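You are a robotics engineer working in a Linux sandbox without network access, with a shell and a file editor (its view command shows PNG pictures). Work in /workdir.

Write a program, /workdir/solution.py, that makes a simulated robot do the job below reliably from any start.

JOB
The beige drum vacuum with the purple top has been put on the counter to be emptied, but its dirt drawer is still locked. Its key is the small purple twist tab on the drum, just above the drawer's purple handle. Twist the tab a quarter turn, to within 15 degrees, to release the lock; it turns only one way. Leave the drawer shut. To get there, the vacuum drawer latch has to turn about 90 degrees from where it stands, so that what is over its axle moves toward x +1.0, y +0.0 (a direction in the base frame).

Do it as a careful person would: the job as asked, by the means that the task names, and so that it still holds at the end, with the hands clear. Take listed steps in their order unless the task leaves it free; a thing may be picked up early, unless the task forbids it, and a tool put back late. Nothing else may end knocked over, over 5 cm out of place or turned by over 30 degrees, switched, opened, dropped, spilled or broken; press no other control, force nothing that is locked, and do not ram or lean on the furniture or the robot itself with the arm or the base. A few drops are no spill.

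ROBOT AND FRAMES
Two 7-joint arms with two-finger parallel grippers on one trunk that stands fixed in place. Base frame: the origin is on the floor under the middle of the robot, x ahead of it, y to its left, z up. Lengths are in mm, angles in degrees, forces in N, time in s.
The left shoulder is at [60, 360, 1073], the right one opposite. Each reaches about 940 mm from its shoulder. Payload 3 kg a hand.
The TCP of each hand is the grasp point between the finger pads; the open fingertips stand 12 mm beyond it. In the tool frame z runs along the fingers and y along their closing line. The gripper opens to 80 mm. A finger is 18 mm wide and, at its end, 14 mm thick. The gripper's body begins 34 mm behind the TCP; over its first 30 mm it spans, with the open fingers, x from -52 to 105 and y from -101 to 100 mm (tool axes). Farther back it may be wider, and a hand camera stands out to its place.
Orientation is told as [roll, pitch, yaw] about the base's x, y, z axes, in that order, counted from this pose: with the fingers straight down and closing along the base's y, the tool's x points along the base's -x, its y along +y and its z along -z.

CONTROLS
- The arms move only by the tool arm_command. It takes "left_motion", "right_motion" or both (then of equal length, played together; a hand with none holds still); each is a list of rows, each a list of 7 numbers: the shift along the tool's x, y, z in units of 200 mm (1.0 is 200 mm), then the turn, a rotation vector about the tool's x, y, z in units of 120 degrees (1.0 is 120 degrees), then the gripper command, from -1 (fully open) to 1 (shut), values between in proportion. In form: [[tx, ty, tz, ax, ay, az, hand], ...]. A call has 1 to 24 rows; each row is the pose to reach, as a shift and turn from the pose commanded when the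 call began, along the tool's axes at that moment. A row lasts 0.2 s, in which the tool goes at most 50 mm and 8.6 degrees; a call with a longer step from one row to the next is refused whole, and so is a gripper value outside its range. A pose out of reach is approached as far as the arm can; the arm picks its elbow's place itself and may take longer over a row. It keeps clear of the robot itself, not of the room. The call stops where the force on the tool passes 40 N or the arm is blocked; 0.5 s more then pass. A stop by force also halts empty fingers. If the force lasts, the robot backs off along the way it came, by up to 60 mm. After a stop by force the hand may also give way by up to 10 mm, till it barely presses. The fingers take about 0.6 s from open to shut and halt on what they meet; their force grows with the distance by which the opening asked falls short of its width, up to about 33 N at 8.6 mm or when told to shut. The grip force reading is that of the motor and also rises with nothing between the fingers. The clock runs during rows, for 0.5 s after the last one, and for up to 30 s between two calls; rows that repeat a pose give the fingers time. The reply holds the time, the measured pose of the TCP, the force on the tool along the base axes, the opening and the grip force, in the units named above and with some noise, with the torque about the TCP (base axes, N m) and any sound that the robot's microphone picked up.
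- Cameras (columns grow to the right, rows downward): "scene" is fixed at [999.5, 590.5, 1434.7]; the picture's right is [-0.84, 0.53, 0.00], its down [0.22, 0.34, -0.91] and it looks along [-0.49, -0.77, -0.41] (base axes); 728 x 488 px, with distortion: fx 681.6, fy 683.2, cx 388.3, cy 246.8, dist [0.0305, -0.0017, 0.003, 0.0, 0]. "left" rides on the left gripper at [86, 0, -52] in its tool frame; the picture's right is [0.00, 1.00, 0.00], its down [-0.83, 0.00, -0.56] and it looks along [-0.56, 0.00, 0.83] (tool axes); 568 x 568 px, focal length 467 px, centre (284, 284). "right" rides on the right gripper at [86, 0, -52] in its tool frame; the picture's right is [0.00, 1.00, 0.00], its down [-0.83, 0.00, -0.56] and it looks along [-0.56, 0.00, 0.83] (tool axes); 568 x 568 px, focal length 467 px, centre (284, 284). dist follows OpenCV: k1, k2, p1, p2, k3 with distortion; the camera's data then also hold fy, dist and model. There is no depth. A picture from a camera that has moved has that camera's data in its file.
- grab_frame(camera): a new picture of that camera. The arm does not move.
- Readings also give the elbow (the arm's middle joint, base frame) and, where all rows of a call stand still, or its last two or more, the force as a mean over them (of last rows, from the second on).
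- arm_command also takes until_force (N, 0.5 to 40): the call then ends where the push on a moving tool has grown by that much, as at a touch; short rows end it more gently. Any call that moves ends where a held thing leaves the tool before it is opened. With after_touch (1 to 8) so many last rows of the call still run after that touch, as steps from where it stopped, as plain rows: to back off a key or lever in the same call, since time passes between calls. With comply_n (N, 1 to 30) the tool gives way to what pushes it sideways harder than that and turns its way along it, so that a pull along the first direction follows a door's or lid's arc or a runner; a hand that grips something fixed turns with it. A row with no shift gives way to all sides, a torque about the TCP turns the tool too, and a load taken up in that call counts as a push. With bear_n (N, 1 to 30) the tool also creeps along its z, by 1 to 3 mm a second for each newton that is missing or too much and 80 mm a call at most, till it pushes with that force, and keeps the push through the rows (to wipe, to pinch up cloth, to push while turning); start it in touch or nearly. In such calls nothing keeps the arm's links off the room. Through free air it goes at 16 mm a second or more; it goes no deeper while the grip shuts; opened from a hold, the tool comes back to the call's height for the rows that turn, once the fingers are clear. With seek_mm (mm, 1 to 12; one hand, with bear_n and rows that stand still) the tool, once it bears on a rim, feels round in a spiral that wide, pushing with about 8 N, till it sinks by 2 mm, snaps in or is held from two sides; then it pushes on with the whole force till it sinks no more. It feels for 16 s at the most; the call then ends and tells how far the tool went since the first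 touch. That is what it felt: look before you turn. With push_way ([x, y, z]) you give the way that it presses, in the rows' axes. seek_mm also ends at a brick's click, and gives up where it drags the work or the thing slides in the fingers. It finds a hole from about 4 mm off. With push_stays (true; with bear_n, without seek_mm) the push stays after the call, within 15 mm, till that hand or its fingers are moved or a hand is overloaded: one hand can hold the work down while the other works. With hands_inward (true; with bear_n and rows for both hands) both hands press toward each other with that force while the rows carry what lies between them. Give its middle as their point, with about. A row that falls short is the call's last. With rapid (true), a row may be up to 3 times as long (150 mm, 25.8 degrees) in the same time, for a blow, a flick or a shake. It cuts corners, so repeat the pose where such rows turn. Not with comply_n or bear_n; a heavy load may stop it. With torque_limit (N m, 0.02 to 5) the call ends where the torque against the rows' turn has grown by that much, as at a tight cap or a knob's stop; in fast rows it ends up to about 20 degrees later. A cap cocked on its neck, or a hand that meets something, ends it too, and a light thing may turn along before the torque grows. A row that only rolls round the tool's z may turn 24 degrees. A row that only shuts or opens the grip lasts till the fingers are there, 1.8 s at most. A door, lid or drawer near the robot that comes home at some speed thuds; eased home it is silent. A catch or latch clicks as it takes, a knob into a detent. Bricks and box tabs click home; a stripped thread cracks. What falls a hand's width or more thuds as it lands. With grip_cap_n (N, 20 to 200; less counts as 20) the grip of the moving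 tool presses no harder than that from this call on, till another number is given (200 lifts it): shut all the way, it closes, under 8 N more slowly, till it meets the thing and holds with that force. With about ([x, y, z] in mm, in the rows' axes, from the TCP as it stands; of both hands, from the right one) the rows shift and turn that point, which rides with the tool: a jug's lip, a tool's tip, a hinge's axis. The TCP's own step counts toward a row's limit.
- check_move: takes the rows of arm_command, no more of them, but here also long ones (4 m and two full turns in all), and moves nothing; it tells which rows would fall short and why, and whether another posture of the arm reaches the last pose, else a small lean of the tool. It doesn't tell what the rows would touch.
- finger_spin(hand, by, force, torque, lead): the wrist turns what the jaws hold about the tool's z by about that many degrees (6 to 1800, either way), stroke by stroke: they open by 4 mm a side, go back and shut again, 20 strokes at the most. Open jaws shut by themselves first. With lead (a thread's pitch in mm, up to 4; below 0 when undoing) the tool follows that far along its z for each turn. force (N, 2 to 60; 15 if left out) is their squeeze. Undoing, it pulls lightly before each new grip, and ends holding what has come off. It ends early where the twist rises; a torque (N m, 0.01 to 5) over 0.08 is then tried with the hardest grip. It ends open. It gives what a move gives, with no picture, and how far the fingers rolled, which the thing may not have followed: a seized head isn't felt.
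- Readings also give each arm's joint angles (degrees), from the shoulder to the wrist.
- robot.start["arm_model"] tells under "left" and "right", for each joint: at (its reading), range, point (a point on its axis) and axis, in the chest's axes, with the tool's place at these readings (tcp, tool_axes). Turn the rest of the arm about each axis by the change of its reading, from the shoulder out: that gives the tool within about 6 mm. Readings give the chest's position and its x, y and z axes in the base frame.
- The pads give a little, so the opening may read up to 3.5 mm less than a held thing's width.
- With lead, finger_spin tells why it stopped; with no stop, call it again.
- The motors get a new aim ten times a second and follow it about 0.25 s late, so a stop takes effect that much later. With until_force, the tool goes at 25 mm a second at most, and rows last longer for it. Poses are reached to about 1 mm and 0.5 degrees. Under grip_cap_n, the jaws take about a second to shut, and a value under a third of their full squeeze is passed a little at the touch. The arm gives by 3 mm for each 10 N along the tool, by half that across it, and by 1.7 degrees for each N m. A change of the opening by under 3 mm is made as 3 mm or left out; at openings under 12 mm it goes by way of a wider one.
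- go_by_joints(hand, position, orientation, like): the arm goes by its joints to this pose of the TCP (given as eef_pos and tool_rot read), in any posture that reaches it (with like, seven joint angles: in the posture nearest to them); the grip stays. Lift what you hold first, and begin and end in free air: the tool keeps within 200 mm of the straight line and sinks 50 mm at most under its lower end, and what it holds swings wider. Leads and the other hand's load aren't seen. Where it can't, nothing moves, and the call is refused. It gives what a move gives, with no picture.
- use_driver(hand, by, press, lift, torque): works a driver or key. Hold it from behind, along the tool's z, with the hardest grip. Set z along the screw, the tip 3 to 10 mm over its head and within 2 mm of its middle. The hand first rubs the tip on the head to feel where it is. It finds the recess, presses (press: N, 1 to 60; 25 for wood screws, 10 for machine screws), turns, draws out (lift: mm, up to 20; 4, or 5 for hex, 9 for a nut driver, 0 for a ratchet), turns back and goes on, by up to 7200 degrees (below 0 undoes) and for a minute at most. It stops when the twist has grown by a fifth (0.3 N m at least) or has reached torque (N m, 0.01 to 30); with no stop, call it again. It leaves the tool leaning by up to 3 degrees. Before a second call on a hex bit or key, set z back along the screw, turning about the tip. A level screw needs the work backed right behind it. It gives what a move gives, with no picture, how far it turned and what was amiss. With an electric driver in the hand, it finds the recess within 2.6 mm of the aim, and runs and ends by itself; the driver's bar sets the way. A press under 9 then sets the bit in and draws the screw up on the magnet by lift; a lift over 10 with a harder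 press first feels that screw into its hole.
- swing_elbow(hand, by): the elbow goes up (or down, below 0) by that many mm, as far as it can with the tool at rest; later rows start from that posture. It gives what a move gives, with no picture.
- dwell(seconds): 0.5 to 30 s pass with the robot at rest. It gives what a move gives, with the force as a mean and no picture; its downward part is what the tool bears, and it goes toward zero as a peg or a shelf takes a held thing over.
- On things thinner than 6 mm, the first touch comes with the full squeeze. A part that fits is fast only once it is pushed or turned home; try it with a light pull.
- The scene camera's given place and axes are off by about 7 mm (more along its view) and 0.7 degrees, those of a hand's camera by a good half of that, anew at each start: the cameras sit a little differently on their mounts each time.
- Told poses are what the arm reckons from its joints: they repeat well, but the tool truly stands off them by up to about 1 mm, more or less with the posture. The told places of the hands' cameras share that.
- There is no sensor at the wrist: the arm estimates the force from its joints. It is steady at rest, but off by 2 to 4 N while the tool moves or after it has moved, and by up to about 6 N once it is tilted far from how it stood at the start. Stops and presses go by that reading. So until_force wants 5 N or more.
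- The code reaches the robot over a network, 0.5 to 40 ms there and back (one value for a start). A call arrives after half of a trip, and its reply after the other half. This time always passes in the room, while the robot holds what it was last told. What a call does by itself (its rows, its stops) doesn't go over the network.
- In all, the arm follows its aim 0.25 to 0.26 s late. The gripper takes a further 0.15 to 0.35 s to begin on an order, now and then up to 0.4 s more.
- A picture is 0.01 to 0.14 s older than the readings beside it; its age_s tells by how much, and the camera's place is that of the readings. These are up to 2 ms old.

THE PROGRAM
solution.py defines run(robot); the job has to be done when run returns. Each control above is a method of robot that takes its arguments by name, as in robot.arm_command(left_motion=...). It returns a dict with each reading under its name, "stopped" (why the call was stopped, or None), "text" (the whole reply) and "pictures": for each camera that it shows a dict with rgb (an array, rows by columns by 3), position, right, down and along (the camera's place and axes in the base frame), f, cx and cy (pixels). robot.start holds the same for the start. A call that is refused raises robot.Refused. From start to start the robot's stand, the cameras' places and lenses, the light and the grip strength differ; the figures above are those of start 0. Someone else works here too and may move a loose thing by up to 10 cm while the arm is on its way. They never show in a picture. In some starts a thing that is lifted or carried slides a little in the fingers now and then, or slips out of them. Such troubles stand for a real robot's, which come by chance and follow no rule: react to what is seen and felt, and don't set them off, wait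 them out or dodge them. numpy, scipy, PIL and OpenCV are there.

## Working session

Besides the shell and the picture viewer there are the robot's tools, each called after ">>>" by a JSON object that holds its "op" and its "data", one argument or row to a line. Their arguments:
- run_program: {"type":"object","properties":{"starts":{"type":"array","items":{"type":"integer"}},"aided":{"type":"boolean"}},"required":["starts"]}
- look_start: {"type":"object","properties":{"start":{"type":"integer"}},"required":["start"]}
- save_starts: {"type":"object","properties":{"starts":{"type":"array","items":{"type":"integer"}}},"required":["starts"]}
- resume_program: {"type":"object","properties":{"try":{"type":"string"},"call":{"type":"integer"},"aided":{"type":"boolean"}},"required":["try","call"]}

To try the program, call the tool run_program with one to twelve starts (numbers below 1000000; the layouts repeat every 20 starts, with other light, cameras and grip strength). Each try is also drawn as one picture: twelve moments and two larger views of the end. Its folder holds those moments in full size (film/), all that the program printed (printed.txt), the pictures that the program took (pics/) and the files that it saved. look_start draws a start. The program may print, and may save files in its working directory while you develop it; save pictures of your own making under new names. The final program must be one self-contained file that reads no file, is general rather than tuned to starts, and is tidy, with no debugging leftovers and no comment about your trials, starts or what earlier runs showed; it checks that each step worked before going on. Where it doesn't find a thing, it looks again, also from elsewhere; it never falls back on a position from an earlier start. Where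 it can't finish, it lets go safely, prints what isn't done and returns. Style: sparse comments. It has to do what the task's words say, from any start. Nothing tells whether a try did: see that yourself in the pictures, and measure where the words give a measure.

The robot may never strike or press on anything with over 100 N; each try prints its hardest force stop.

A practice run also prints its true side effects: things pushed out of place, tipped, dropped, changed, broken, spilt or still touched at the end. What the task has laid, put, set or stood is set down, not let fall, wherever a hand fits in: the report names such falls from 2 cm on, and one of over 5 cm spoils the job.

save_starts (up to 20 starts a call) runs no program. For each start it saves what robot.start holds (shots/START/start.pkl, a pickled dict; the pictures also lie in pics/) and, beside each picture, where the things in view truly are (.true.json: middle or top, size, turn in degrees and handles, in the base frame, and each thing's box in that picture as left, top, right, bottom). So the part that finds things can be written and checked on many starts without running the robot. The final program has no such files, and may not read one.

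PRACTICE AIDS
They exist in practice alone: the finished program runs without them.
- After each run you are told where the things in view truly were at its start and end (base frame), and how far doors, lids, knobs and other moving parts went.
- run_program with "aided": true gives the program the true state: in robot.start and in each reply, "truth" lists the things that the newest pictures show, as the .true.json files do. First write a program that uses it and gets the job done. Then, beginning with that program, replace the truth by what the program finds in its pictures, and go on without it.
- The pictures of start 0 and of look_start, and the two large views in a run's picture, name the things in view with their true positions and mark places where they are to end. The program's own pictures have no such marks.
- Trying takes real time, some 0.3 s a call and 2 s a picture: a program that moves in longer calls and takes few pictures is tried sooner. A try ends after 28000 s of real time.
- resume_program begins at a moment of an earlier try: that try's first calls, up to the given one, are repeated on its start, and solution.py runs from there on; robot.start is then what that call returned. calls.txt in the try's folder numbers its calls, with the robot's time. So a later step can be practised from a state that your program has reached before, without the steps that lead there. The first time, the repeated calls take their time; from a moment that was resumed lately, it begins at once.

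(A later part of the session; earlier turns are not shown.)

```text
truly, parts that move: vacuum drawer latch turns from 0 (shut) to 100 (open) degrees: -0 at the start, -0 to 86.1 on the way, 86.1 at the end; vacuum switch turns from 0 (shut) to 36 (open) degrees: -0 at the start, -0 to -0 on the way, -0 at the end; vacuum dirt drawer slides from 0 (shut) to 200 (open) mm: 0 at the start, 0 to 0 on the way, 0 at the end
got [783.5, 0.3, 1055.1] [0.1, -29.9, 0.2] F [5.2, 1.4, -1.0] T [0.15, 0.0, 0.15] w 31.9 16.5 q [2.6, 42.4, 37.4, 74.9, -50.6, 50.2, 53.3] stop None [] [55.7]
open t 33.9 want [ 783.5    0.3 1055.1] got [783.6, -0.0, 1056.4] [0.1, -29.9, 0.2] F [2.6, -1.5, -1.5] T [0.27, -0.04, 0.22] w 59.8 0.1 q [2.6, 42.3, 37.4, 74.8, -50.5, 50.3, 53.2] stop None [] [55.9]
 t 34.8 want [ 743.5    0.3 1055.1] got [743.5, 0.1, 1054.3] [0.2, -30.1, 0.1] F [1.2, 0.3, -0.4] T [0.06, 0.01, 0.06] w 59.8 0.0 q [-1.3, 35.8, 40.0, 86.3, -51.8, 47.1, 58.4] stop None [] [55.9]
 t 36.4 want [ 710.3    0.  1083. ] got [710.7, 0.4, 1083.3] [0.1, -55.5, -0.4] F [0.2, -1.4, -3.4] T [0.17, -0.53, 0.39] w 80.0 0.1 q [5.6, 22.4, 28.2, 101.8, -85.8, 32.4, 95.3] stop None [] [55.9]
c60 [(55.9, [819.0, 0.0, 1071.0])]
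 t 37.8 want [ 753.6    0.  1056.3] got [753.8, -0.1, 1057.0] [-0.8, -60.1, 0.7] F [-1.8, -1.6, -3.8] T [0.29, -0.58, 0.33] w 59.8 0.1 q [8.3, 30.4, 24.7, 94.1, -96.9, 32.4, 101.9] stop None [] [55.9]
in t 39.5 want [ 783.6    0.  1056.3] got [783.3, 0.0, 1056.5] [0.0, -60.3, -0.1] F [-1.2, -1.0, -4.0] T [0.08, -0.62, 0.33] w 59.8 0.0 q [8.4, 35.1, 24.2, 87.5, -95.6, 31.7, 98.3] stop None [] [55.9]
in60 [(55.9, [819.0, 0.0, 1071.0])]
shut t 40.8 want [ 783.6    0.  1056.3] got [784.1, -0.1, 1055.5] [0.7, -59.8, -0.3] F [-0.5, -1.3, -2.5] T [0.11, -0.48, 0.24] w 40.0 0.0 q [8.1, 35.3, 24.4, 87.3, -95.0, 31.0, 97.8] stop None [] [55.9]
turn t 44.5 want [ 781.    0. 1076.] got [780.7, 0.1, 1075.7] [-0.2, -29.9, 0.2] F [0.1, -0.5, -5.8] T [-0.02, -0.1, 0.08] w 31.9 17.0 q [0.6, 42.3, 41.6, 73.8, -52.3, 53.5, 53.2] stop None [] [85.9]
open t 45.7 want [ 780.7    0.1 1075.7] got [780.8, 0.1, 1076.7] [-0.2, -29.9, 0.2] F [-0.4, -1.4, -2.9] T [0.21, -0.22, 0.13] w 59.8 0.1 q [0.6, 42.2, 41.6, 73.8, -52.2, 53.6, 53.1] stop None [] [86.1]
 t 46.6 want [ 740.7    0.1 1075.7] got [740.6, 0.1, 1074.7] [-0.1, -30.0, 0.1] F [1.3, 0.1, -2.5] T [0.12, -0.1, 0.01] w 59.8 0.1 q [-2.7, 34.9, 42.6, 85.5, -51.4, 49.8, 57.6] stop None [] [86.1]
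 t 48.1 want [ 710.3    0.  1083. ] got [710.6, 0.9, 1083.4] [0.2, -56.0, -0.5] F [0.5, -0.9, -2.4] T [0.1, -0.3, 0.19] w 80.0 0.0 q [4.0, 22.8, 30.2, 101.8, -87.6, 33.1, 96.3] stop None [] [86.1]
c90 [(86.1, [819.0, 0.0, 1071.0])]
 t 49.7 want [ 710.   -43.8 1094.1] got [709.4, -43.2, 1094.3] [-0.5, -50.0, 25.6] F [1.3, 0.8, -2.7] T [0.24, -0.25, 0.0] w 80.0 0.0 q [-17.3, 22.6, 41.7, 108.9, -65.5, 8.0, 51.7] stop None [] [86.1]
e1 [(86.1, [819.0, 0.0, 1071.0])]

start 6: the program ran to its end; ended at 53 s after 42 calls; force stops 0; side effects: none; picture: runs/005_start6/film.png
truly, at the start (base frame, mm): vacuum drawer latch middle [867.0, 0.0, 1047.0], turned to -0.0 degrees (shut 0.0, open 100.0)
truly, at the end (base frame, mm): vacuum drawer latch middle [845.0, 0.0, 1072.0], turned to 89.4 degrees (shut 0.0, open 100.0); vacuum dirt drawer middle [947.0, 0.0, 974.0], slid to 0.0 (shut 0.0, open 200.0); vacuum switch middle [968.0, -55.0, 1218.0], turned to -0.0 degrees (shut 0.0, open 36.0); drum vacuum middle [1010.0, 0.0, 1078.0], turned -90.0 degrees
truly, parts that move: vacuum drawer latch turns from 0 (shut) to 100 (open) degrees: -0 at the start, -0 to 89.4 on the way, 89.4 at the end; vacuum switch turns from 0 (shut) to 36 (open) degrees: -0 at the start, -0 to -0 on the way, -0 at the end; vacuum dirt drawer slides from 0 (shut) to 200 (open) mm: 0 at the start, 0 to 0 on the way, 0 at the end
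5.9] [0.2, -29.8, 0.1] F [-3.8, -3.5, -3.7] T [0.19, -0.17, 0.04] w 31.9 20.2 q [3.7, 56.6, 46.6, 54.7, -59.6, 59.5, 47.9] stop None [] [59.7]
open t 35.9 want [ 833.6   -0.6 1055.9] got [833.5, -0.6, 1056.1] [0.2, -29.8, 0.1] F [-1.3, 1.0, -3.3] T [-0.05, -0.23, 0.02] w 59.8 0.1 q [3.7, 56.6, 46.6, 54.7, -59.6, 59.5, 47.8] stop None [] [59.8]
 t 37.6 want [ 793.6   -0.6 1055.9] got [793.8, 1.4, 1056.7] [0.2, -29.8, 0.1] F [-1.2, -0.3, -3.5] T [0.06, -0.39, 0.18] w 59.8 0.1 q [-1.8, 48.3, 47.5, 70.4, -59.2, 55.5, 54.4] stop None [] [59.8]
 t 39.9 want [ 760.3    0.  1083. ] got [759.8, -1.2, 1081.9] [-0.4, -56.1, 0.2] F [-1.0, 2.1, -4.1] T [-0.1, -0.49, 0.07] w 79.8 0.1 q [-1.8, 32.6, 37.9, 92.0, -90.5, 36.6, 90.5] stop None [] [59.8]
c60 [(59.8, [869.0, 0.0, 1071.0])]
 t 41.0 want [ 803.6    0.  1056.3] got [804.1, 0.6, 1056.4] [0.3, -60.2, -0.1] F [-1.4, 0.7, -3.6] T [-0.12, -0.43, 0.09] w 60.5 0.1 q [2.1, 40.9, 33.8, 82.6, -98.7, 35.2, 94.2] stop None [] [59.8]
in t 42.7 want [ 833.6    0.  1056.3] got [833.6, -0.7, 1056.3] [-0.1, -59.6, 0.1] F [-0.8, 2.8, -3.8] T [-0.29, -0.56, -0.09] w 60.5 0.1 q [3.1, 46.3, 33.7, 74.6, -95.6, 35.1, 87.7] stop None [] [59.8]
in60 [(59.8, [869.0, 0.0, 1071.0])]
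shut t 44.0 want [ 833.6    0.  1056.3] got [833.4, -0.2, 1056.4] [0.2, -60.1, -0.1] F [0.0, 1.5, -4.7] T [-0.19, -0.44, -0.05] w 35.5 0.1 q [3.2, 46.2, 33.5, 74.7, -96.4, 34.9, 88.7] stop None [] [59.8]
turn t 47.7 want [ 831.    0. 1076.] got [831.2, -0.4, 1075.8] [-0.1, -29.9, 0.0] F [-2.1, -2.2, -6.1] T [-0.2, -0.44, -0.06] w 31.9 20.5 q [4.0, 55.7, 47.4, 53.5, -59.5, 61.7, 47.2] stop None [] [89.3]
open t 48.8 want [ 831.2   -0.4 1075.8] got [830.8, 0.5, 1076.6] [-0.1, -29.9, 0.0] F [-1.7, 3.3, -2.3] T [-0.3, -0.34, -0.02] w 59.8 0.0 q [4.2, 55.8, 47.4, 53.2, -59.4, 61.8, 47.2] stop None [] [89.4]
 t 49.7 want [ 791.2   -0.4 1075.8] got [791.4, -0.3, 1075.7] [-0.2, -30.1, 0.0] F [-2.7, -0.1, -1.6] T [-0.04, -0.32, 0.16] w 59.8 0.1 q [-3.3, 47.9, 50.8, 70.0, -60.9, 58.0, 54.5] stop None [] [89.4]
 t 51.2 want [ 760.3    0.  1083. ] got [760.0, 0.5, 1082.3] [0.6, -55.9, -0.6] F [0.8, 0.6, -3.5] T [-0.04, -0.25, 0.1] w 79.8 0.0 q [-3.0, 33.3, 39.6, 91.7, -90.9, 37.1, 90.5] stop None [] [89.4]
c90 [(89.4, [869.0, 0.0, 1071.0])]
 t 52.8 want [ 760.   -43.8 1094.1] got [760.1, -43.4, 1094.3] [-0.6, -49.9, 25.6] F [-0.9, 1.8, -4.6] T [0.08, -0.47, 0.06] w 79.8 0.1 q [-23.0, 36.0, 52.3, 97.7, -71.8, 17.3, 47.8] stop None [] [89.4]
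e1 [(89.4, [869.0, 0.0, 1071.0])]

start 7: the program ran to its end; ended at 51 s after 42 calls; force stops 0; side effects: none; picture: runs/005_start7/film.png
truly, at the start (base frame, mm): vacuum drawer latch middle [817.0, -50.0, 1047.0], turned to -0.0 degrees (shut 0.0, open 100.0); vacuum switch middle [918.0, -105.0, 1218.0], turned to -0.0 degrees (shut 0.0, open 36.0)
truly, at the end (base frame, mm): vacuum drawer latch middle [795.0, -50.0, 1072.0], turned to 88.1 degrees (shut 0.0, open 100.0); vacuum dirt drawer middle [897.0, -50.0, 974.0], slid to 0.0 (shut 0.0, open 200.0); vacuum switch middle [917.0, -105.0, 1218.0], turned to -0.0 degrees (shut 0.0, open 36.0); drum vacuum middle [960.0, -50.0, 1078.0], turned -90.0 degrees
truly, parts that move: vacuum drawer latch turns from 0 (shut) to 100 (open) degrees: -0 at the start, -0 to 88.2 on the way, 88.1 at the end; vacuum switch turns from 0 (shut) to 36 (open) degrees: -0 at the start, -0 to -0 on the way, -0 at the end; vacuum dirt drawer slides from 0 (shut) to 200 (open) mm: 0 at the start, 0 to 0 on the way, 0 at the end
 -30.2, 0.1] F [1.3, 1.0, 0.4] T [-0.15, 0.14, -0.26] w 32.0 17.0 q [-5.2, 38.3, 39.8, 82.8, -50.5, 46.2, 52.0] stop None [] [58.1]
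open t 33.8 want [ 783.9  -50.  1055.8] got [783.9, -50.0, 1055.6] [0.1, -30.2, -0.1] F [1.1, 1.0, -0.1] T [-0.14, 0.21, -0.28] w 60.0 0.1 q [-5.0, 38.2, 39.7, 82.8, -50.6, 46.3, 52.3] stop None [] [58.1]
 t 34.7 want [ 743.9  -50.  1055.8] got [744.3, -50.3, 1055.5] [0.1, -30.3, -0.1] F [1.5, 0.9, 0.4] T [-0.08, 0.18, -0.11] w 60.0 0.0 q [-8.9, 31.8, 42.2, 93.3, -51.0, 43.1, 56.5] stop None [] [58.1]
 t 36.2 want [ 710.3  -50.  1083. ] got [709.9, -49.6, 1083.6] [-0.1, -55.9, 0.2] F [1.3, 2.3, 0.1] T [-0.21, 0.19, -0.32] w 80.0 0.2 q [-1.8, 18.5, 30.2, 107.3, -89.5, 27.3, 97.0] stop None [] [58.1]
c60 [(58.1, [819.0, -50.0, 1071.0])]
 t 37.6 want [ 753.6  -50.  1056.3] got [754.1, -50.8, 1056.7] [0.0, -60.0, -0.1] F [0.8, 1.0, 1.1] T [-0.12, 0.2, -0.24] w 60.5 0.1 q [0.8, 27.1, 27.2, 99.3, -101.2, 28.5, 104.6] stop None [] [58.1]
in t 39.3 want [ 783.6  -50.  1056.3] got [782.8, -49.8, 1055.7] [0.0, -60.0, -0.1] F [0.1, 2.3, 0.3] T [-0.09, 0.13, -0.33] w 60.5 0.0 q [1.3, 31.8, 26.8, 93.0, -99.4, 28.3, 100.4] stop None [] [58.1]
in60 [(58.1, [819.0, -50.0, 1071.0])]
shut t 41.1 want [ 783.6  -50.  1056.3] got [784.1, -49.8, 1056.3] [-0.1, -60.0, 0.4] F [1.2, 2.6, 0.7] T [-0.12, 0.26, -0.29] w 35.5 0.1 q [1.2, 32.0, 26.7, 92.7, -99.5, 27.9, 100.0] stop None [] [58.1]
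turn t 44.9 want [ 781.  -50. 1076.] got [781.4, -50.1, 1075.8] [0.1, -29.8, 0.1] F [6.3, 1.4, -1.5] T [-0.02, 0.13, -0.15] w 32.0 17.4 q [-6.7, 37.7, 42.7, 81.9, -50.2, 49.0, 51.1] stop None [] [88.2]
open t 46.8 want [ 781.4  -50.1 1075.8] got [781.4, -50.0, 1075.7] [0.1, -29.9, 0.1] F [0.7, 1.4, -1.0] T [-0.02, 0.09, -0.1] w 60.0 0.2 q [-6.6, 37.7, 42.6, 81.9, -50.3, 48.9, 51.2] stop None [] [88.1]
 t 47.9 want [ 741.4  -50.1 1075.8] got [740.4, -50.2, 1076.2] [0.1, -29.9, 0.0] F [0.9, 1.3, 0.3] T [-0.19, 0.04, -0.22] w 60.0 0.1 q [-9.9, 30.4, 43.9, 92.7, -48.9, 45.2, 54.6] stop None [] [88.1]
 t 49.4 want [ 710.3  -50.  1083. ] got [710.3, -49.4, 1083.0] [0.0, -56.1, -0.2] F [1.2, 1.6, -0.2] T [-0.14, 0.14, -0.17] w 80.0 0.1 q [-2.1, 18.8, 30.7, 107.2, -89.9, 28.0, 97.6] stop None [] [88.1]
c90 [(88.1, [819.0, -50.0, 1071.0])]
 t 51.0 want [ 710.   -93.8 1094.1] got [710.3, -93.9, 1094.8] [0.2, -49.8, 24.8] F [0.1, 1.4, -0.2] T [-0.19, 0.03, -0.06] w 80.0 0.1 q [-24.9, 19.8, 43.9, 114.3, -57.6, 3.5, 42.4] stop None [] [88.1]
e1 [(88.1, [819.0, -50.0, 1071.0])]

start 9: the program ran to its end; ended at 53 s after 42 calls; force stops 0; side effects: none; picture: runs/005_start9/film.png
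truly, at the start (base frame, mm): vacuum drawer latch middle [867.0, 0.0, 1047.0], turned to -0.0 degrees (shut 0.0, open 100.0)
truly, at the end (base frame, mm): vacuum drawer latch middle [845.0, 0.0, 1073.0], turned to 91.5 degrees (shut 0.0, open 100.0); vacuum dirt drawer middle [947.0, 0.0, 974.0], slid to 0.0 (shut 0.0, open 200.0); vacuum switch middle [967.0, -55.0, 1218.0], turned to -0.0 degrees (shut 0.0, open 36.0); drum vacuum middle [1010.0, 0.0, 1078.0], turned -90.0 degrees
truly, parts that move: vacuum drawer latch turns from 0 (shut) to 100 (open) degrees: -0 at the start, -0 to 91.5 on the way, 91.5 at the end; vacuum switch turns from 0 (shut) to 36 (open) degrees: -0 at the start, -0 to -0 on the way, -0 at the end; vacuum dirt drawer slides from 0 (shut) to 200 (open) mm: 0 at the start, 0 to 0 on the way, 0 at the end
 got [833.8, 0.5, 1056.0] [0.1, -29.9, 0.2] F [2.9, 1.9, -2.0] T [0.06, -0.13, 0.02] w 32.0 18.4 q [11.8, 51.5, 28.2, 55.7, -43.0, 54.0, 43.9] stop None [] [62.1]
open t 35.6 want [ 833.8    0.5 1056. ] got [833.3, -0.3, 1056.2] [0.1, -29.9, 0.2] F [2.1, -0.3, 0.2] T [0.11, 0.13, -0.07] w 60.0 0.1 q [11.6, 51.2, 28.2, 56.1, -43.0, 53.8, 43.9] stop None [] [62.2]
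 t 37.2 want [ 793.8    0.5 1056. ] got [795.0, 2.1, 1054.5] [0.0, -30.2, 0.2] F [1.4, -1.1, -0.1] T [-0.04, 0.03, 0.11] w 60.0 0.1 q [7.7, 42.8, 30.5, 71.5, -45.5, 49.2, 50.4] stop None [] [62.2]
 t 38.9 want [ 760.3    0.  1083. ] got [759.5, -0.6, 1083.9] [0.5, -56.0, -0.4] F [1.2, -1.2, 0.1] T [-0.22, -0.18, 0.08] w 80.0 0.1 q [15.4, 28.0, 15.0, 92.2, -79.7, 27.9, 89.4] stop None [] [62.2]
c60 [(62.2, [869.0, 0.0, 1071.0])]
 t 39.8 want [ 803.6    0.  1056.3] got [804.3, 0.3, 1056.6] [-0.4, -59.8, 0.2] F [2.3, -2.3, 0.3] T [-0.02, -0.05, 0.26] w 60.0 0.0 q [17.4, 36.9, 11.7, 82.3, -86.7, 26.9, 93.8] stop None [] [62.2]
in t 41.5 want [ 833.6    0.  1056.3] got [833.1, 0.2, 1056.1] [0.1, -59.9, 0.2] F [1.6, 0.3, 0.3] T [-0.15, -0.15, 0.11] w 60.0 0.1 q [16.4, 42.2, 12.4, 74.7, -83.5, 26.2, 88.4] stop None [] [62.2]
in60 [(62.2, [869.0, 0.0, 1071.0])]
shut t 42.9 want [ 833.6    0.  1056.3] got [833.3, 0.2, 1056.5] [0.0, -60.1, -0.2] F [1.0, -1.3, -0.1] T [-0.13, -0.23, 0.26] w 35.0 0.0 q [16.7, 42.3, 12.1, 74.6, -83.6, 26.7, 88.9] stop None [] [62.2]
turn t 46.6 want [ 831.    0. 1076.] got [831.3, 0.5, 1075.6] [-0.2, -30.2, 0.2] F [6.3, 4.4, 0.1] T [-0.12, 0.08, -0.13] w 32.0 18.3 q [10.7, 50.9, 31.2, 54.8, -45.1, 56.4, 44.1] stop None [] [91.5]
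open t 48.6 want [ 831.3    0.5 1075.6] got [831.3, 0.4, 1075.5] [-0.2, -30.2, 0.2] F [2.9, 0.1, -1.3] T [-0.16, 0.11, -0.14] w 60.0 0.0 q [10.7, 51.0, 31.2, 54.6, -45.1, 56.4, 44.1] stop None [] [91.5]
 t 49.5 want [ 791.3    0.5 1075.6] got [791.7, 0.0, 1075.3] [-0.2, -30.3, 0.2] F [2.3, 0.1, 0.5] T [0.0, 0.15, 0.04] w 60.0 0.1 q [6.9, 41.3, 31.8, 71.4, -45.2, 51.0, 49.8] stop None [] [91.5]
 t 51.7 want [ 760.3    0.  1083. ] got [760.3, -1.1, 1083.8] [0.2, -55.9, -0.4] F [1.8, 0.9, 0.0] T [0.01, -0.03, -0.16] w 80.0 0.1 q [14.4, 28.2, 16.2, 92.1, -80.0, 28.5, 89.2] stop None [] [91.5]
c90 [(91.5, [869.0, 0.0, 1071.0])]
 t 53.3 want [ 760.   -43.8 1094.1] got [759.8, -43.3, 1093.4] [0.4, -49.8, 24.9] F [2.7, 0.7, 0.5] T [-0.05, 0.09, 0.16] w 80.0 0.0 q [-10.0, 28.8, 34.8, 100.1, -53.3, 9.0, 38.4] stop None [] [91.5]
e1 [(91.5, [869.0, 0.0, 1071.0])]

start 11: the program ran to its end; ended at 51 s after 42 calls; force stops 0; side effects: none; picture: runs/005_start11/film.png
truly, at the start (base frame, mm): vacuum drawer latch middle [817.0, 0.0, 1047.0], turned to -0.0 degrees (shut 0.0, open 100.0); vacuum switch middle [918.0, -55.0, 1218.0], turned to -0.0 degrees (shut 0.0, open 36.0)
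truly, at the end (base frame, mm): vacuum drawer latch middle [795.0, 0.0, 1073.0], turned to 90.4 degrees (shut 0.0, open 100.0); vacuum dirt drawer middle [897.0, 0.0, 974.0], slid to 0.0 (shut 0.0, open 200.0); vacuum switch middle [917.0, -55.0, 1218.0], turned to -0.0 degrees (shut 0.0, open 36.0); drum vacuum middle [960.0, 0.0, 1078.0], turned -90.0 degrees
truly, parts that move: vacuum drawer latch turns from 0 (shut) to 100 (open) degrees: -0 at the start, -0 to 90.4 on the way, 90.4 at the end; vacuum switch turns from 0 (shut) to 36 (open) degrees: -0 at the start, -0 to -0 on the way, -0 at the end; vacuum dirt drawer slides from 0 (shut) to 200 (open) mm: 0 at the start, 0 to 0 on the way, 0 at the end
56.3] got [784.2, 0.6, 1057.1] [0.1, -29.9, 0.3] F [4.2, 1.2, 0.9] T [0.32, 0.1, -0.17] w 31.9 18.3 q [3.1, 42.3, 36.9, 74.5, -50.0, 50.3, 52.8] stop None [] [60.4]
open t 35.1 want [ 784.2    0.6 1057.1] got [784.2, 0.6, 1057.2] [0.1, -29.9, 0.3] F [0.6, -1.3, -0.7] T [0.3, 0.14, -0.15] w 59.9 0.1 q [3.1, 42.3, 36.9, 74.5, -50.0, 50.3, 52.8] stop None [] [60.4]
 t 36.0 want [ 744.2    0.6 1057.1] got [743.2, -0.0, 1055.4] [0.1, -30.1, 0.4] F [1.2, 0.4, -1.7] T [0.04, 0.13, -0.15] w 59.9 0.0 q [0.4, 34.8, 37.6, 86.5, -49.7, 46.3, 57.3] stop None [] [60.4]
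 t 37.5 want [ 710.3    0.  1083. ] got [710.4, 0.4, 1083.0] [0.3, -55.9, -0.5] F [2.0, -2.1, 0.5] T [0.45, 0.42, 0.0] w 79.9 0.2 q [8.2, 21.9, 25.1, 102.0, -85.7, 31.4, 96.0] stop None [] [60.4]
c60 [(60.4, [819.0, 0.0, 1071.0])]
 t 38.9 want [ 753.6    0.  1056.3] got [753.9, 0.1, 1056.6] [-1.0, -60.0, 0.8] F [0.3, -2.3, 0.1] T [0.37, 0.25, 0.03] w 61.9 0.0 q [10.5, 29.9, 21.8, 94.0, -95.7, 31.4, 101.8] stop None [] [60.4]
in t 40.6 want [ 783.6   -0.  1056.3] got [783.5, -0.8, 1056.8] [-0.2, -60.0, 0.1] F [-0.3, -2.1, -0.6] T [0.15, 0.05, 0.0] w 58.9 0.0 q [10.3, 34.5, 21.5, 87.5, -93.9, 30.6, 97.9] stop None [] [60.4]
in60 [(60.4, [819.0, 0.0, 1071.0])]
shut t 41.8 want [ 783.6    0.  1056.3] got [783.2, 0.0, 1056.1] [0.8, -59.8, -0.8] F [1.7, -0.1, 0.3] T [0.14, 0.22, 0.0] w 34.9 0.0 q [10.2, 34.7, 21.6, 87.5, -93.7, 30.3, 98.1] stop None [] [60.4]
turn t 45.5 want [ 781.    0. 1076.] got [780.8, 0.4, 1075.5] [-0.2, -30.2, 0.4] F [0.6, 1.0, -1.0] T [-0.01, 0.1, -0.2] w 31.9 18.3 q [2.7, 40.9, 37.8, 74.4, -49.5, 51.8, 52.3] stop None [] [90.4]
open t 46.8 want [ 780.8    0.4 1075.5] got [780.8, 0.4, 1075.6] [-0.2, -30.1, 0.4] F [0.7, 0.5, -0.7] T [0.03, 0.11, -0.15] w 59.9 0.1 q [2.7, 40.9, 37.8, 74.3, -49.5, 51.8, 52.3] stop None [] [90.4]
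 t 47.9 want [ 740.8    0.4 1075.5] got [741.4, 0.5, 1075.5] [-0.2, -30.2, 0.4] F [-1.2, -0.3, -0.3] T [0.21, -0.03, -0.08] w 59.9 0.2 q [-1.6, 34.5, 41.0, 85.5, -50.4, 49.0, 56.9] stop None [] [90.4]
 t 49.5 want [ 710.3    0.  1083. ] got [710.1, 0.2, 1084.0] [0.0, -56.0, -0.1] F [-0.2, -1.0, -0.6] T [0.36, 0.07, 0.21] w 79.9 0.0 q [5.4, 22.4, 28.4, 101.9, -87.0, 32.3, 96.1] stop None [] [90.4]
c90 [(90.4, [819.0, 0.0, 1071.0])]
 t 51.1 want [ 710.   -43.8 1094.1] got [709.8, -44.2, 1093.3] [-0.2, -49.9, 25.1] F [-0.7, -0.7, -1.9] T [0.09, 0.09, -0.05] w 79.9 0.0 q [-14.1, 21.6, 37.8, 109.3, -62.5, 6.8, 50.2] stop None [] [90.4]
e1 [(90.4, [819.0, 0.0, 1071.0])]

start 13: the program ran to its end; ended at 58 s after 42 calls; force stops 0; side effects: none; picture: runs/005_start13/film.png
truly, at the start (base frame, mm): vacuum drawer latch middle [818.0, -50.0, 1047.0], turned to -0.0 degrees (shut 0.0, open 100.0); vacuum switch middle [918.0, -105.0, 1218.0], turned to -0.0 degrees (shut 0.0, open 36.0)
truly, at the end (base frame, mm): vacuum drawer latch middle [795.0, -50.0, 1072.0], turned to 89.5 degrees (shut 0.0, open 100.0); vacuum dirt drawer middle [897.0, -50.0, 974.0], slid to 0.0 (shut 0.0, open 200.0); vacuum switch middle [918.0, -105.0, 1218.0], turned to -0.0 degrees (shut 0.0, open 36.0); drum vacuum middle [960.0, -50.0, 1078.0], turned -90.0 degrees
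truly, parts that move: vacuum drawer latch turns from 0 (shut) to 100 (open) degrees: -0 at the start, -0 to 89.5 on the way, 89.5 at the end; vacuum switch turns from 0 (shut) to 36 (open) degrees: -0 at the start, -0 to -0 on the way, -0 at the end; vacuum dirt drawer slides from 0 (shut) to 200 (open) mm: 0 at the start, 0 to 0 on the way, 0 at the end
 0.1] F [2.0, 3.9, 0.4] T [-0.28, 0.05, 0.04] w 31.9 19.3 q [-8.5, 40.4, 45.3, 82.2, -54.5, 48.7, 53.3] stop None [] [59.6]
open t 38.6 want [ 783.6  -49.5 1056.4] got [783.6, -49.5, 1056.4] [0.1, -29.8, 0.1] F [-0.1, 0.5, 0.3] T [-0.16, -0.01, 0.07] w 59.8 0.0 q [-8.4, 40.4, 45.3, 82.2, -54.5, 48.7, 53.3] stop None [] [59.6]
 t 39.5 want [ 743.6  -49.5 1056.4] got [743.1, -50.2, 1056.1] [0.1, -30.0, 0.1] F [0.2, -0.2, -0.2] T [0.07, -0.04, 0.17] w 59.8 0.1 q [-12.0, 33.3, 46.6, 93.0, -53.6, 44.9, 57.1] stop None [] [59.6]
 t 41.9 want [ 710.3  -50.  1083. ] got [711.2, -50.8, 1082.5] [0.2, -55.9, -0.4] F [0.3, 0.4, 0.2] T [0.05, -0.08, 0.27] w 80.0 0.1 q [-5.8, 19.6, 34.8, 107.2, -90.8, 28.8, 97.4] stop None [] [59.6]
c60 [(59.6, [819.0, -50.0, 1071.0])]
 t 43.3 want [ 753.6  -50.  1056.3] got [752.9, -49.7, 1056.2] [-0.4, -60.1, 0.4] F [0.0, -0.5, -1.3] T [0.18, -0.19, 0.27] w 61.6 0.0 q [-2.7, 28.0, 31.7, 99.5, -102.6, 30.2, 104.2] stop None [] [59.6]
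in t 45.3 want [ 783.6  -50.  1056.3] got [783.4, -49.6, 1056.5] [-0.4, -60.1, 0.4] F [-0.3, -0.8, -1.1] T [0.11, -0.27, 0.39] w 61.6 0.0 q [-3.5, 33.3, 33.1, 93.0, -101.6, 30.8, 99.5] stop None [] [59.6]
in60 [(59.6, [819.0, -50.0, 1071.0])]
shut t 46.5 want [ 783.6  -50.  1056.3] got [784.1, -50.2, 1056.6] [0.5, -59.8, -0.3] F [1.7, 3.3, -0.8] T [0.05, -0.03, 0.24] w 32.9 1.4 q [-3.7, 33.4, 33.2, 92.9, -101.2, 30.3, 99.3] stop None [] [60.0]
turn t 50.3 want [ 781.  -50. 1076.] got [781.3, -49.7, 1075.9] [-0.1, -30.0, 0.1] F [3.4, 3.6, 0.8] T [-0.16, -0.25, 0.41] w 31.9 18.8 q [-9.5, 39.6, 47.4, 81.6, -54.5, 50.8, 52.8] stop None [] [89.5]
open t 52.2 want [ 781.3  -49.7 1075.9] got [781.3, -49.7, 1075.8] [-0.1, -30.0, 0.1] F [-0.4, 0.2, -0.2] T [-0.1, -0.22, 0.12] w 59.8 0.0 q [-9.5, 39.6, 47.4, 81.5, -54.5, 50.8, 52.8] stop None [] [89.5]
 t 53.9 want [ 741.3  -49.7 1075.9] got [740.4, -49.4, 1076.5] [-0.1, -30.0, -0.4] F [-1.0, 0.7, 0.0] T [0.08, -0.22, 0.18] w 59.8 0.1 q [-13.1, 32.5, 48.9, 92.0, -52.9, 47.6, 56.8] stop None [] [89.5]
 t 56.2 want [ 710.3  -50.  1083. ] got [711.4, -50.8, 1082.7] [0.2, -55.8, 0.0] F [0.6, -0.5, 1.0] T [0.15, -0.15, 0.37] w 80.0 0.1 q [-7.6, 20.0, 36.8, 107.1, -91.4, 29.0, 97.0] stop None [] [89.5]
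c90 [(89.5, [819.0, -50.0, 1071.0])]
 t 57.8 want [ 710.   -93.8 1094.1] got [709.9, -93.7, 1094.4] [-0.5, -50.1, 25.7] F [2.7, 0.8, 0.0] T [-0.01, 0.17, 0.25] w 80.0 0.0 q [-29.7, 22.0, 49.3, 113.3, -65.1, 5.3, 47.1] stop None [] [89.5]
e1 [(89.5, [819.0, -50.0, 1071.0])]

start 14: the program ran to its end; ended at 49 s after 42 calls; force stops 0; side effects: none; picture: runs/005_start14/film.png
truly, at the start (base frame, mm): vacuum drawer latch middle [817.0, 0.0, 1047.0], turned to -0.0 degrees (shut 0.0, open 100.0); vacuum switch middle [918.0, -55.0, 1218.0], turned to -0.0 degrees (shut 0.0, open 36.0); vacuum hose inlet middle [990.0, -62.0, 1215.0], turned to -0.0 degrees (shut -90.0, open 90.0)
truly, at the end (base frame, mm): vacuum drawer latch middle [795.0, 0.0, 1073.0], turned to 90.7 degrees (shut 0.0, open 100.0); vacuum dirt drawer middle [897.0, 0.0, 974.0], slid to 0.0 (shut 0.0, open 200.0); vacuum switch middle [917.0, -55.0, 1218.0], turned to -0.0 degrees (shut 0.0, open 36.0); drum vacuum middle [960.0, 0.0, 1078.0], turned -90.0 degrees; vacuum hose inlet middle [990.0, -62.0, 1215.0], turned to 0.0 degrees (shut -90.0, open 90.0)
truly, parts that move: vacuum drawer latch turns from 0 (shut) to 100 (open) degrees: -0 at the start, -0 to 90.7 on the way, 90.7 at the end; vacuum switch turns from 0 (shut) to 36 (open) degrees: -0 at the start, -0 to -0 on the way, -0 at the end; vacuum hose inlet turns from -90 (shut) to 90 (open) degrees: -0 at the start, -0 to -0 on the way, 0 at the end; vacuum dirt drawer slides from 0 (shut) to 200 (open) mm: 0 at the start, 0 to 0 on the way, 0 at the end
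83.6    0.  1056.3] got [783.5, 0.5, 1056.0] [0.1, -29.7, 0.0] F [1.2, 3.6, -0.3] T [0.05, 0.14, 0.16] w 31.9 18.9 q [2.8, 42.4, 37.3, 74.6, -50.3, 50.6, 53.2] stop None [] [60.8]
open t 33.5 want [ 783.5    0.5 1056. ] got [783.5, 0.5, 1056.1] [0.1, -29.7, 0.0] F [0.5, 0.5, 0.6] T [0.13, 0.13, -0.02] w 60.0 0.1 q [2.8, 42.4, 37.3, 74.6, -50.3, 50.6, 53.2] stop None [] [60.8]
 t 34.5 want [ 743.5    0.5 1056. ] got [743.3, -0.7, 1055.4] [0.1, -30.1, -0.5] F [1.5, 0.5, 1.1] T [0.08, 0.25, -0.02] w 60.0 0.1 q [-1.0, 35.6, 39.8, 86.2, -51.6, 47.5, 58.8] stop None [] [60.8]
 t 36.0 want [ 710.3    0.  1083. ] got [710.7, -0.1, 1083.9] [0.2, -55.9, 0.2] F [0.9, 0.6, 0.4] T [0.16, 0.26, -0.1] w 79.8 0.1 q [5.6, 22.3, 28.0, 102.0, -86.7, 31.6, 95.7] stop None [] [60.8]
c60 [(60.8, [819.0, 0.0, 1071.0])]
 t 36.9 want [ 753.6    0.  1056.3] got [753.0, 0.1, 1055.9] [-0.2, -60.0, -0.1] F [1.3, 0.7, 2.0] T [0.15, 0.35, -0.07] w 60.0 0.0 q [8.4, 30.4, 24.6, 94.1, -96.9, 32.3, 102.3] stop None [] [60.8]
in t 38.8 want [ 783.6    0.  1056.3] got [783.8, -0.0, 1056.3] [-0.2, -60.0, 0.4] F [1.3, 0.8, 1.1] T [-0.01, 0.3, 0.0] w 60.0 0.1 q [8.3, 35.2, 24.2, 87.3, -95.1, 31.3, 97.5] stop None [] [60.8]
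in60 [(60.8, [819.0, 0.0, 1071.0])]
shut t 40.1 want [ 783.6    0.  1056.3] got [783.5, 0.3, 1056.4] [-0.2, -60.0, 0.0] F [1.3, 1.0, 0.9] T [0.04, 0.26, -0.08] w 31.9 18.3 q [8.5, 35.2, 24.2, 87.3, -94.9, 31.7, 97.7] stop None [] [60.7]
turn t 43.8 want [ 781.    0. 1076.] got [781.3, 0.6, 1075.8] [0.1, -29.8, 0.0] F [0.1, 1.4, -1.7] T [-0.09, 0.31, -0.1] w 31.9 18.6 q [1.4, 41.8, 40.1, 73.8, -50.9, 52.9, 52.7] stop None [] [90.6]
open t 44.9 want [ 781.3    0.6 1075.8] got [781.5, 0.3, 1076.0] [0.1, -29.8, 0.0] F [1.7, 1.1, -0.3] T [-0.05, 0.25, -0.15] w 60.0 0.1 q [1.4, 41.8, 40.1, 73.8, -50.9, 52.9, 52.7] stop None [] [90.7]
 t 45.9 want [ 741.3    0.6 1075.8] got [740.7, 0.1, 1075.9] [0.1, -30.0, 0.0] F [0.7, 0.1, 1.7] T [0.19, 0.22, -0.02] w 60.0 0.1 q [-3.0, 35.0, 43.0, 85.5, -51.5, 49.8, 57.5] stop None [] [90.7]
 t 47.4 want [ 710.3    0.  1083. ] got [710.4, 0.5, 1083.7] [0.1, -56.0, -0.1] F [1.0, 1.1, 0.7] T [0.28, 0.36, -0.18] w 79.8 0.0 q [3.7, 22.8, 30.5, 101.9, -87.6, 32.9, 96.0] stop None [] [90.7]
c90 [(90.7, [819.0, 0.0, 1071.0])]
 t 48.9 want [ 710.   -43.8 1094.1] got [710.0, -43.7, 1093.2] [0.1, -49.9, 25.1] F [1.0, 0.0, 0.5] T [0.14, 0.25, 0.13] w 79.8 0.1 q [-15.9, 22.3, 39.9, 109.1, -63.6, 7.3, 50.6] stop None [] [90.7]
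e1 [(90.7, [819.0, 0.0, 1071.0])]

start 15: the program ran to its end; ended at 51 s after 42 calls; force stops 0; side effects: none; picture: runs/005_start15/film.png
truly, at the start (base frame, mm): vacuum drawer latch middle [817.0, -50.0, 1047.0], turned to -0.0 degrees (shut 0.0, open 100.0); vacuum switch middle [918.0, -105.0, 1218.0], turned to -0.0 degrees (shut 0.0, open 36.0); drum vacuum middle [960.0, -50.0, 1078.0], turned -90.0 degrees
truly, at the end (base frame, mm): vacuum drawer latch middle [795.0, -50.0, 1072.0], turned to 88.6 degrees (shut 0.0, open 100.0); vacuum dirt drawer middle [897.0, -50.0, 974.0], slid to 0.0 (shut 0.0, open 200.0); vacuum switch middle [917.0, -105.0, 1218.0], turned to -0.0 degrees (shut 0.0, open 36.0); drum vacuum middle [960.0, -50.0, 1078.0], turned -90.0 degrees
truly, parts that move: vacuum drawer latch turns from 0 (shut) to 100 (open) degrees: -0 at the start, -0 to 88.9 on the way, 88.6 at the end; vacuum switch turns from 0 (shut) to 36 (open) degrees: -0 at the start, -0 to -0 on the way, -0 at the end; vacuum dirt drawer slides from 0 (shut) to 200 (open) mm: 0 at the start, 0 to 0 on the way, 0 at the end
4, -3.8, -0.3] T [0.21, -0.19, -0.18] w 31.9 20.0 q [-4.9, 38.2, 39.5, 82.5, -49.8, 46.5, 51.4] stop None [] [60.3]
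open t 34.5 want [ 784.5  -50.2 1057.7] got [784.4, -50.1, 1057.8] [0.2, -29.7, 0.1] F [0.0, -0.4, -3.4] T [0.2, -0.14, -0.11] w 59.9 0.1 q [-4.9, 38.3, 39.6, 82.3, -49.6, 46.7, 51.3] stop None [] [60.5]
 t 35.6 want [ 744.5  -50.2 1057.7] got [743.2, -49.6, 1055.7] [0.2, -30.2, 0.0] F [-0.1, -1.2, -1.4] T [0.35, -0.2, -0.11] w 59.9 0.1 q [-7.5, 31.1, 40.3, 93.5, -49.2, 42.4, 55.5] stop None [] [60.5]
 t 37.2 want [ 710.3  -50.  1083. ] got [711.0, -50.4, 1082.9] [0.4, -55.8, -0.3] F [-0.3, -1.0, -3.2] T [0.27, -0.19, 0.12] w 79.9 0.1 q [0.4, 18.3, 27.5, 107.2, -88.7, 26.5, 97.1] stop None [] [60.5]
c60 [(60.5, [819.0, -50.0, 1071.0])]
 t 38.1 want [ 753.6  -50.  1056.3] got [752.9, -49.9, 1056.9] [-0.7, -60.4, 0.5] F [-2.4, -2.5, -1.6] T [0.39, -0.33, 0.09] w 59.9 0.0 q [3.0, 26.5, 24.7, 99.4, -101.1, 28.1, 105.2] stop None [] [60.5]
in t 40.0 want [ 783.6  -50.  1056.3] got [783.6, -49.5, 1055.8] [0.0, -59.9, -0.1] F [-3.0, -1.3, -3.5] T [0.29, -0.31, 0.15] w 59.9 0.0 q [3.1, 31.6, 24.4, 92.7, -98.4, 27.5, 100.4] stop None [] [60.5]
in60 [(60.5, [819.0, -50.0, 1071.0])]
shut t 41.6 want [ 783.6  -50.  1056.3] got [783.2, -50.4, 1057.0] [0.0, -60.0, 0.3] F [-2.2, -1.0, -3.6] T [0.51, -0.18, 0.17] w 31.9 19.6 q [2.9, 31.3, 24.3, 92.9, -98.7, 26.9, 100.4] stop None [] [60.3]
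turn t 45.4 want [ 781.  -50. 1076.] got [781.2, -50.4, 1076.0] [-0.2, -29.8, 0.2] F [0.4, -1.0, -0.6] T [0.17, -0.13, -0.22] w 31.9 20.2 q [-6.5, 37.6, 42.4, 81.9, -50.2, 49.1, 51.1] stop None [] [88.9]
open t 46.5 want [ 781.2  -50.4 1076. ] got [781.1, -50.2, 1075.0] [-0.2, -29.8, 0.2] F [0.1, -0.7, -1.3] T [0.24, -0.03, 0.02] w 59.9 0.0 q [-6.5, 37.6, 42.4, 82.0, -50.3, 49.0, 51.2] stop None [] [88.6]
 t 47.5 want [ 741.2  -50.4 1076. ] got [741.5, -50.6, 1076.0] [-0.1, -29.9, 0.1] F [0.3, -1.2, -1.5] T [0.16, 0.08, 0.02] w 59.9 0.1 q [-9.7, 30.5, 43.7, 92.4, -48.9, 45.4, 54.4] stop None [] [88.6]
 t 49.1 want [ 710.3  -50.  1083. ] got [710.5, -49.2, 1083.8] [0.3, -56.1, -0.3] F [-0.1, -1.3, -2.1] T [0.35, -0.16, 0.03] w 79.9 0.1 q [-2.0, 18.7, 30.5, 107.2, -90.0, 27.6, 97.7] stop None [] [88.6]
c90 [(88.6, [819.0, -50.0, 1071.0])]
 t 51.5 want [ 710.   -93.8 1094.1] got [709.4, -93.5, 1094.1] [0.1, -49.6, 24.7] F [-0.5, -2.8, -2.9] T [0.53, -0.22, -0.01] w 79.9 0.0 q [-26.0, 20.1, 45.3, 114.2, -59.6, 4.2, 44.2] stop None [] [88.6]
e1 [(88.6, [819.0, -50.0, 1071.0])]

start 18: the program ran to its end; ended at 51 s after 42 calls; force stops 0; side effects: none; picture: runs/005_start18/film.png
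truly, at the start (base frame, mm): vacuum drawer latch middle [817.0, 0.0, 1047.0], turned to -0.0 degrees (shut 0.0, open 100.0)
truly, at the end (base frame, mm): vacuum drawer latch middle [795.0, 0.0, 1072.0], turned to 88.5 degrees (shut 0.0, open 100.0); vacuum dirt drawer middle [897.0, 0.0, 974.0], slid to 0.0 (shut 0.0, open 200.0); vacuum switch middle [917.0, -55.0, 1218.0], turned to -0.0 degrees (shut 0.0, open 36.0); drum vacuum middle [960.0, 0.0, 1078.0], turned -90.0 degrees
truly, parts that move: vacuum drawer latch turns from 0 (shut) to 100 (open) degrees: -0 at the start, -0 to 88.5 on the way, 88.5 at the end; vacuum switch turns from 0 (shut) to 36 (open) degrees: -0 at the start, -0 to -0 on the way, -0 at the end; vacuum dirt drawer slides from 0 (shut) to 200 (open) mm: 0 at the start, 0 to 0 on the way, 0 at the end
3] got [783.7, 1.0, 1056.7] [0.1, -30.2, 0.1] F [2.7, 3.7, 2.7] T [-0.16, 0.11, -0.09] w 32.0 18.8 q [-0.3, 44.0, 42.4, 74.6, -55.0, 51.9, 54.9] stop None [] [59.6]
open t 35.0 want [ 783.7    1.  1056.7] got [783.7, 0.9, 1056.7] [0.1, -30.2, 0.1] F [0.8, -0.6, 1.2] T [-0.04, 0.14, 0.0] w 59.8 0.0 q [-0.2, 44.0, 42.4, 74.6, -55.0, 52.0, 54.9] stop None [] [59.6]
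 t 35.9 want [ 743.7    1.  1056.7] got [744.0, -0.5, 1055.3] [0.0, -30.0, -0.3] F [1.2, -1.3, 1.7] T [-0.03, 0.27, 0.09] w 59.8 0.0 q [-3.2, 37.0, 43.2, 85.7, -54.3, 48.9, 59.6] stop None [] [59.6]
 t 37.6 want [ 710.3    0.  1083. ] got [709.7, 0.6, 1084.2] [0.3, -56.0, 0.0] F [1.4, -0.7, 2.6] T [-0.13, 0.19, 0.1] w 79.8 0.0 q [2.2, 22.9, 32.1, 102.1, -88.2, 33.0, 96.1] stop None [] [59.6]
c60 [(59.6, [819.0, 0.0, 1071.0])]
 t 39.1 want [ 753.6    0.  1056.3] got [753.3, -0.5, 1056.2] [0.1, -60.1, -0.2] F [1.1, -0.9, 2.1] T [-0.22, 0.05, 0.3] w 60.3 0.1 q [5.2, 31.1, 28.6, 94.3, -98.4, 33.5, 102.2] stop None [] [59.6]
in t 41.0 want [ 783.6    0.  1056.3] got [784.0, 0.0, 1055.8] [0.1, -60.0, -0.3] F [0.4, 0.2, 2.3] T [-0.34, 0.12, 0.02] w 60.3 0.1 q [4.1, 36.5, 30.2, 87.5, -97.8, 34.0, 97.6] stop None [] [59.6]
in60 [(59.6, [819.0, 0.0, 1071.0])]
shut t 42.2 want [ 783.6    0.  1056.3] got [783.5, 0.7, 1057.1] [0.1, -59.7, 0.2] F [0.1, 2.3, 2.6] T [-0.16, 0.14, -0.33] w 32.0 18.6 q [3.9, 36.4, 30.4, 87.4, -97.1, 33.5, 96.7] stop None [] [59.8]
turn t 45.9 want [ 781.    0. 1076.] got [780.6, 0.8, 1075.6] [-0.1, -30.3, 0.3] F [-0.1, 3.1, 1.2] T [-0.25, -0.05, -0.03] w 32.0 18.2 q [-1.2, 43.2, 44.5, 74.0, -55.1, 54.1, 54.2] stop None [] [88.5]
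open t 47.0 want [ 780.6    0.8 1075.6] got [781.1, -0.2, 1075.9] [-0.1, -30.3, 0.3] F [0.3, 0.1, 1.5] T [-0.19, -0.07, 0.08] w 59.8 0.0 q [-1.3, 43.2, 44.5, 74.1, -55.1, 54.0, 54.2] stop None [] [88.5]
 t 48.2 want [ 740.6    0.8 1075.6] got [740.6, 0.2, 1075.9] [-0.3, -30.2, -0.1] F [0.3, -0.3, 3.2] T [-0.1, 0.15, 0.11] w 59.8 0.2 q [-4.4, 36.2, 45.6, 85.1, -54.0, 51.2, 58.8] stop None [] [88.5]
 t 49.7 want [ 710.3    0.  1083. ] got [710.0, 0.0, 1081.9] [0.3, -56.2, 0.4] F [0.6, -0.5, 2.3] T [-0.21, 0.02, 0.11] w 79.8 0.1 q [-1.0, 24.0, 36.0, 102.1, -90.4, 34.0, 96.6] stop None [] [88.5]
c90 [(88.5, [819.0, 0.0, 1071.0])]
 t 51.2 want [ 710.   -43.8 1094.1] got [709.5, -42.3, 1095.6] [0.2, -49.7, 24.6] F [-0.7, 1.2, 3.0] T [-0.47, 0.09, -0.05] w 79.8 0.0 q [-19.7, 23.5, 44.8, 108.5, -66.7, 9.6, 52.6] stop None [] [88.5]
e1 [(88.5, [819.0, 0.0, 1071.0])]
```

```bash
cd /workdir/dev; cat > data.py <<'E'
import pickle,glob,numpy as np
def load(run,name):
    d=pickle.load(open(f'{run}/{name}.pkl','rb'))
    l=[t for t in d['r']['truth'] if 'latch' in t['name']][0]
    return d['r']['pictures']['right'],l,d['last']
RUNS=sorted(glob.glob('/workdir/runs/005_start*'),key=lambda s:int(s.split('start')[1]))
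E
python - <<'E'
from data import *
import cv2
from PIL import Image
M=Image.new('RGB',(284*6,284*4))
for k,r in enumerate(RUNS):
    p,l,_=load(r,['v1','c60','c90'][k%3])
    f=np.log(cv2.GaussianBlur(p['rgb'].astype(np.float32),(0,0),0.8)+8)
    s=(f[...,0]+f[...,2])/2-f[...,1]
    v=cv2.applyColorMap(np.clip((s+0.2)*255,0,255).astype(np.uint8),cv2.COLORMAP_JET)[...,::-1]
    M.paste(Image.fromarray(p['rgb']).resize((284,284)),((k%3)*568,(k//3)*284))
    M.paste(Image.fromarray(v).resize((284,284)),((k%3)*568+284,(k//3)*284))
    print(r[-8:],np.median(s).round(2),np.median(s[s>0.2]).round(2),p['rgb'].mean().round())
M.save('/workdir/pics/v.png')
E
```

```text
5_start1 -0.05 0.37 134.0
5_start2 -0.03 0.33 109.0
5_start3 -0.03 0.32 107.0
5_start5 -0.05 0.39 108.0
5_start6 -0.05 0.3 128.0
5_start7 -0.04 0.34 101.0
5_start9 -0.04 0.39 116.0
_start11 -0.05 0.31 123.0
_start13 -0.04 0.33 112.0
_start14 -0.04 0.38 104.0
_start15 -0.04 0.31 128.0
_start18 -0.06 0.31 116.0
```

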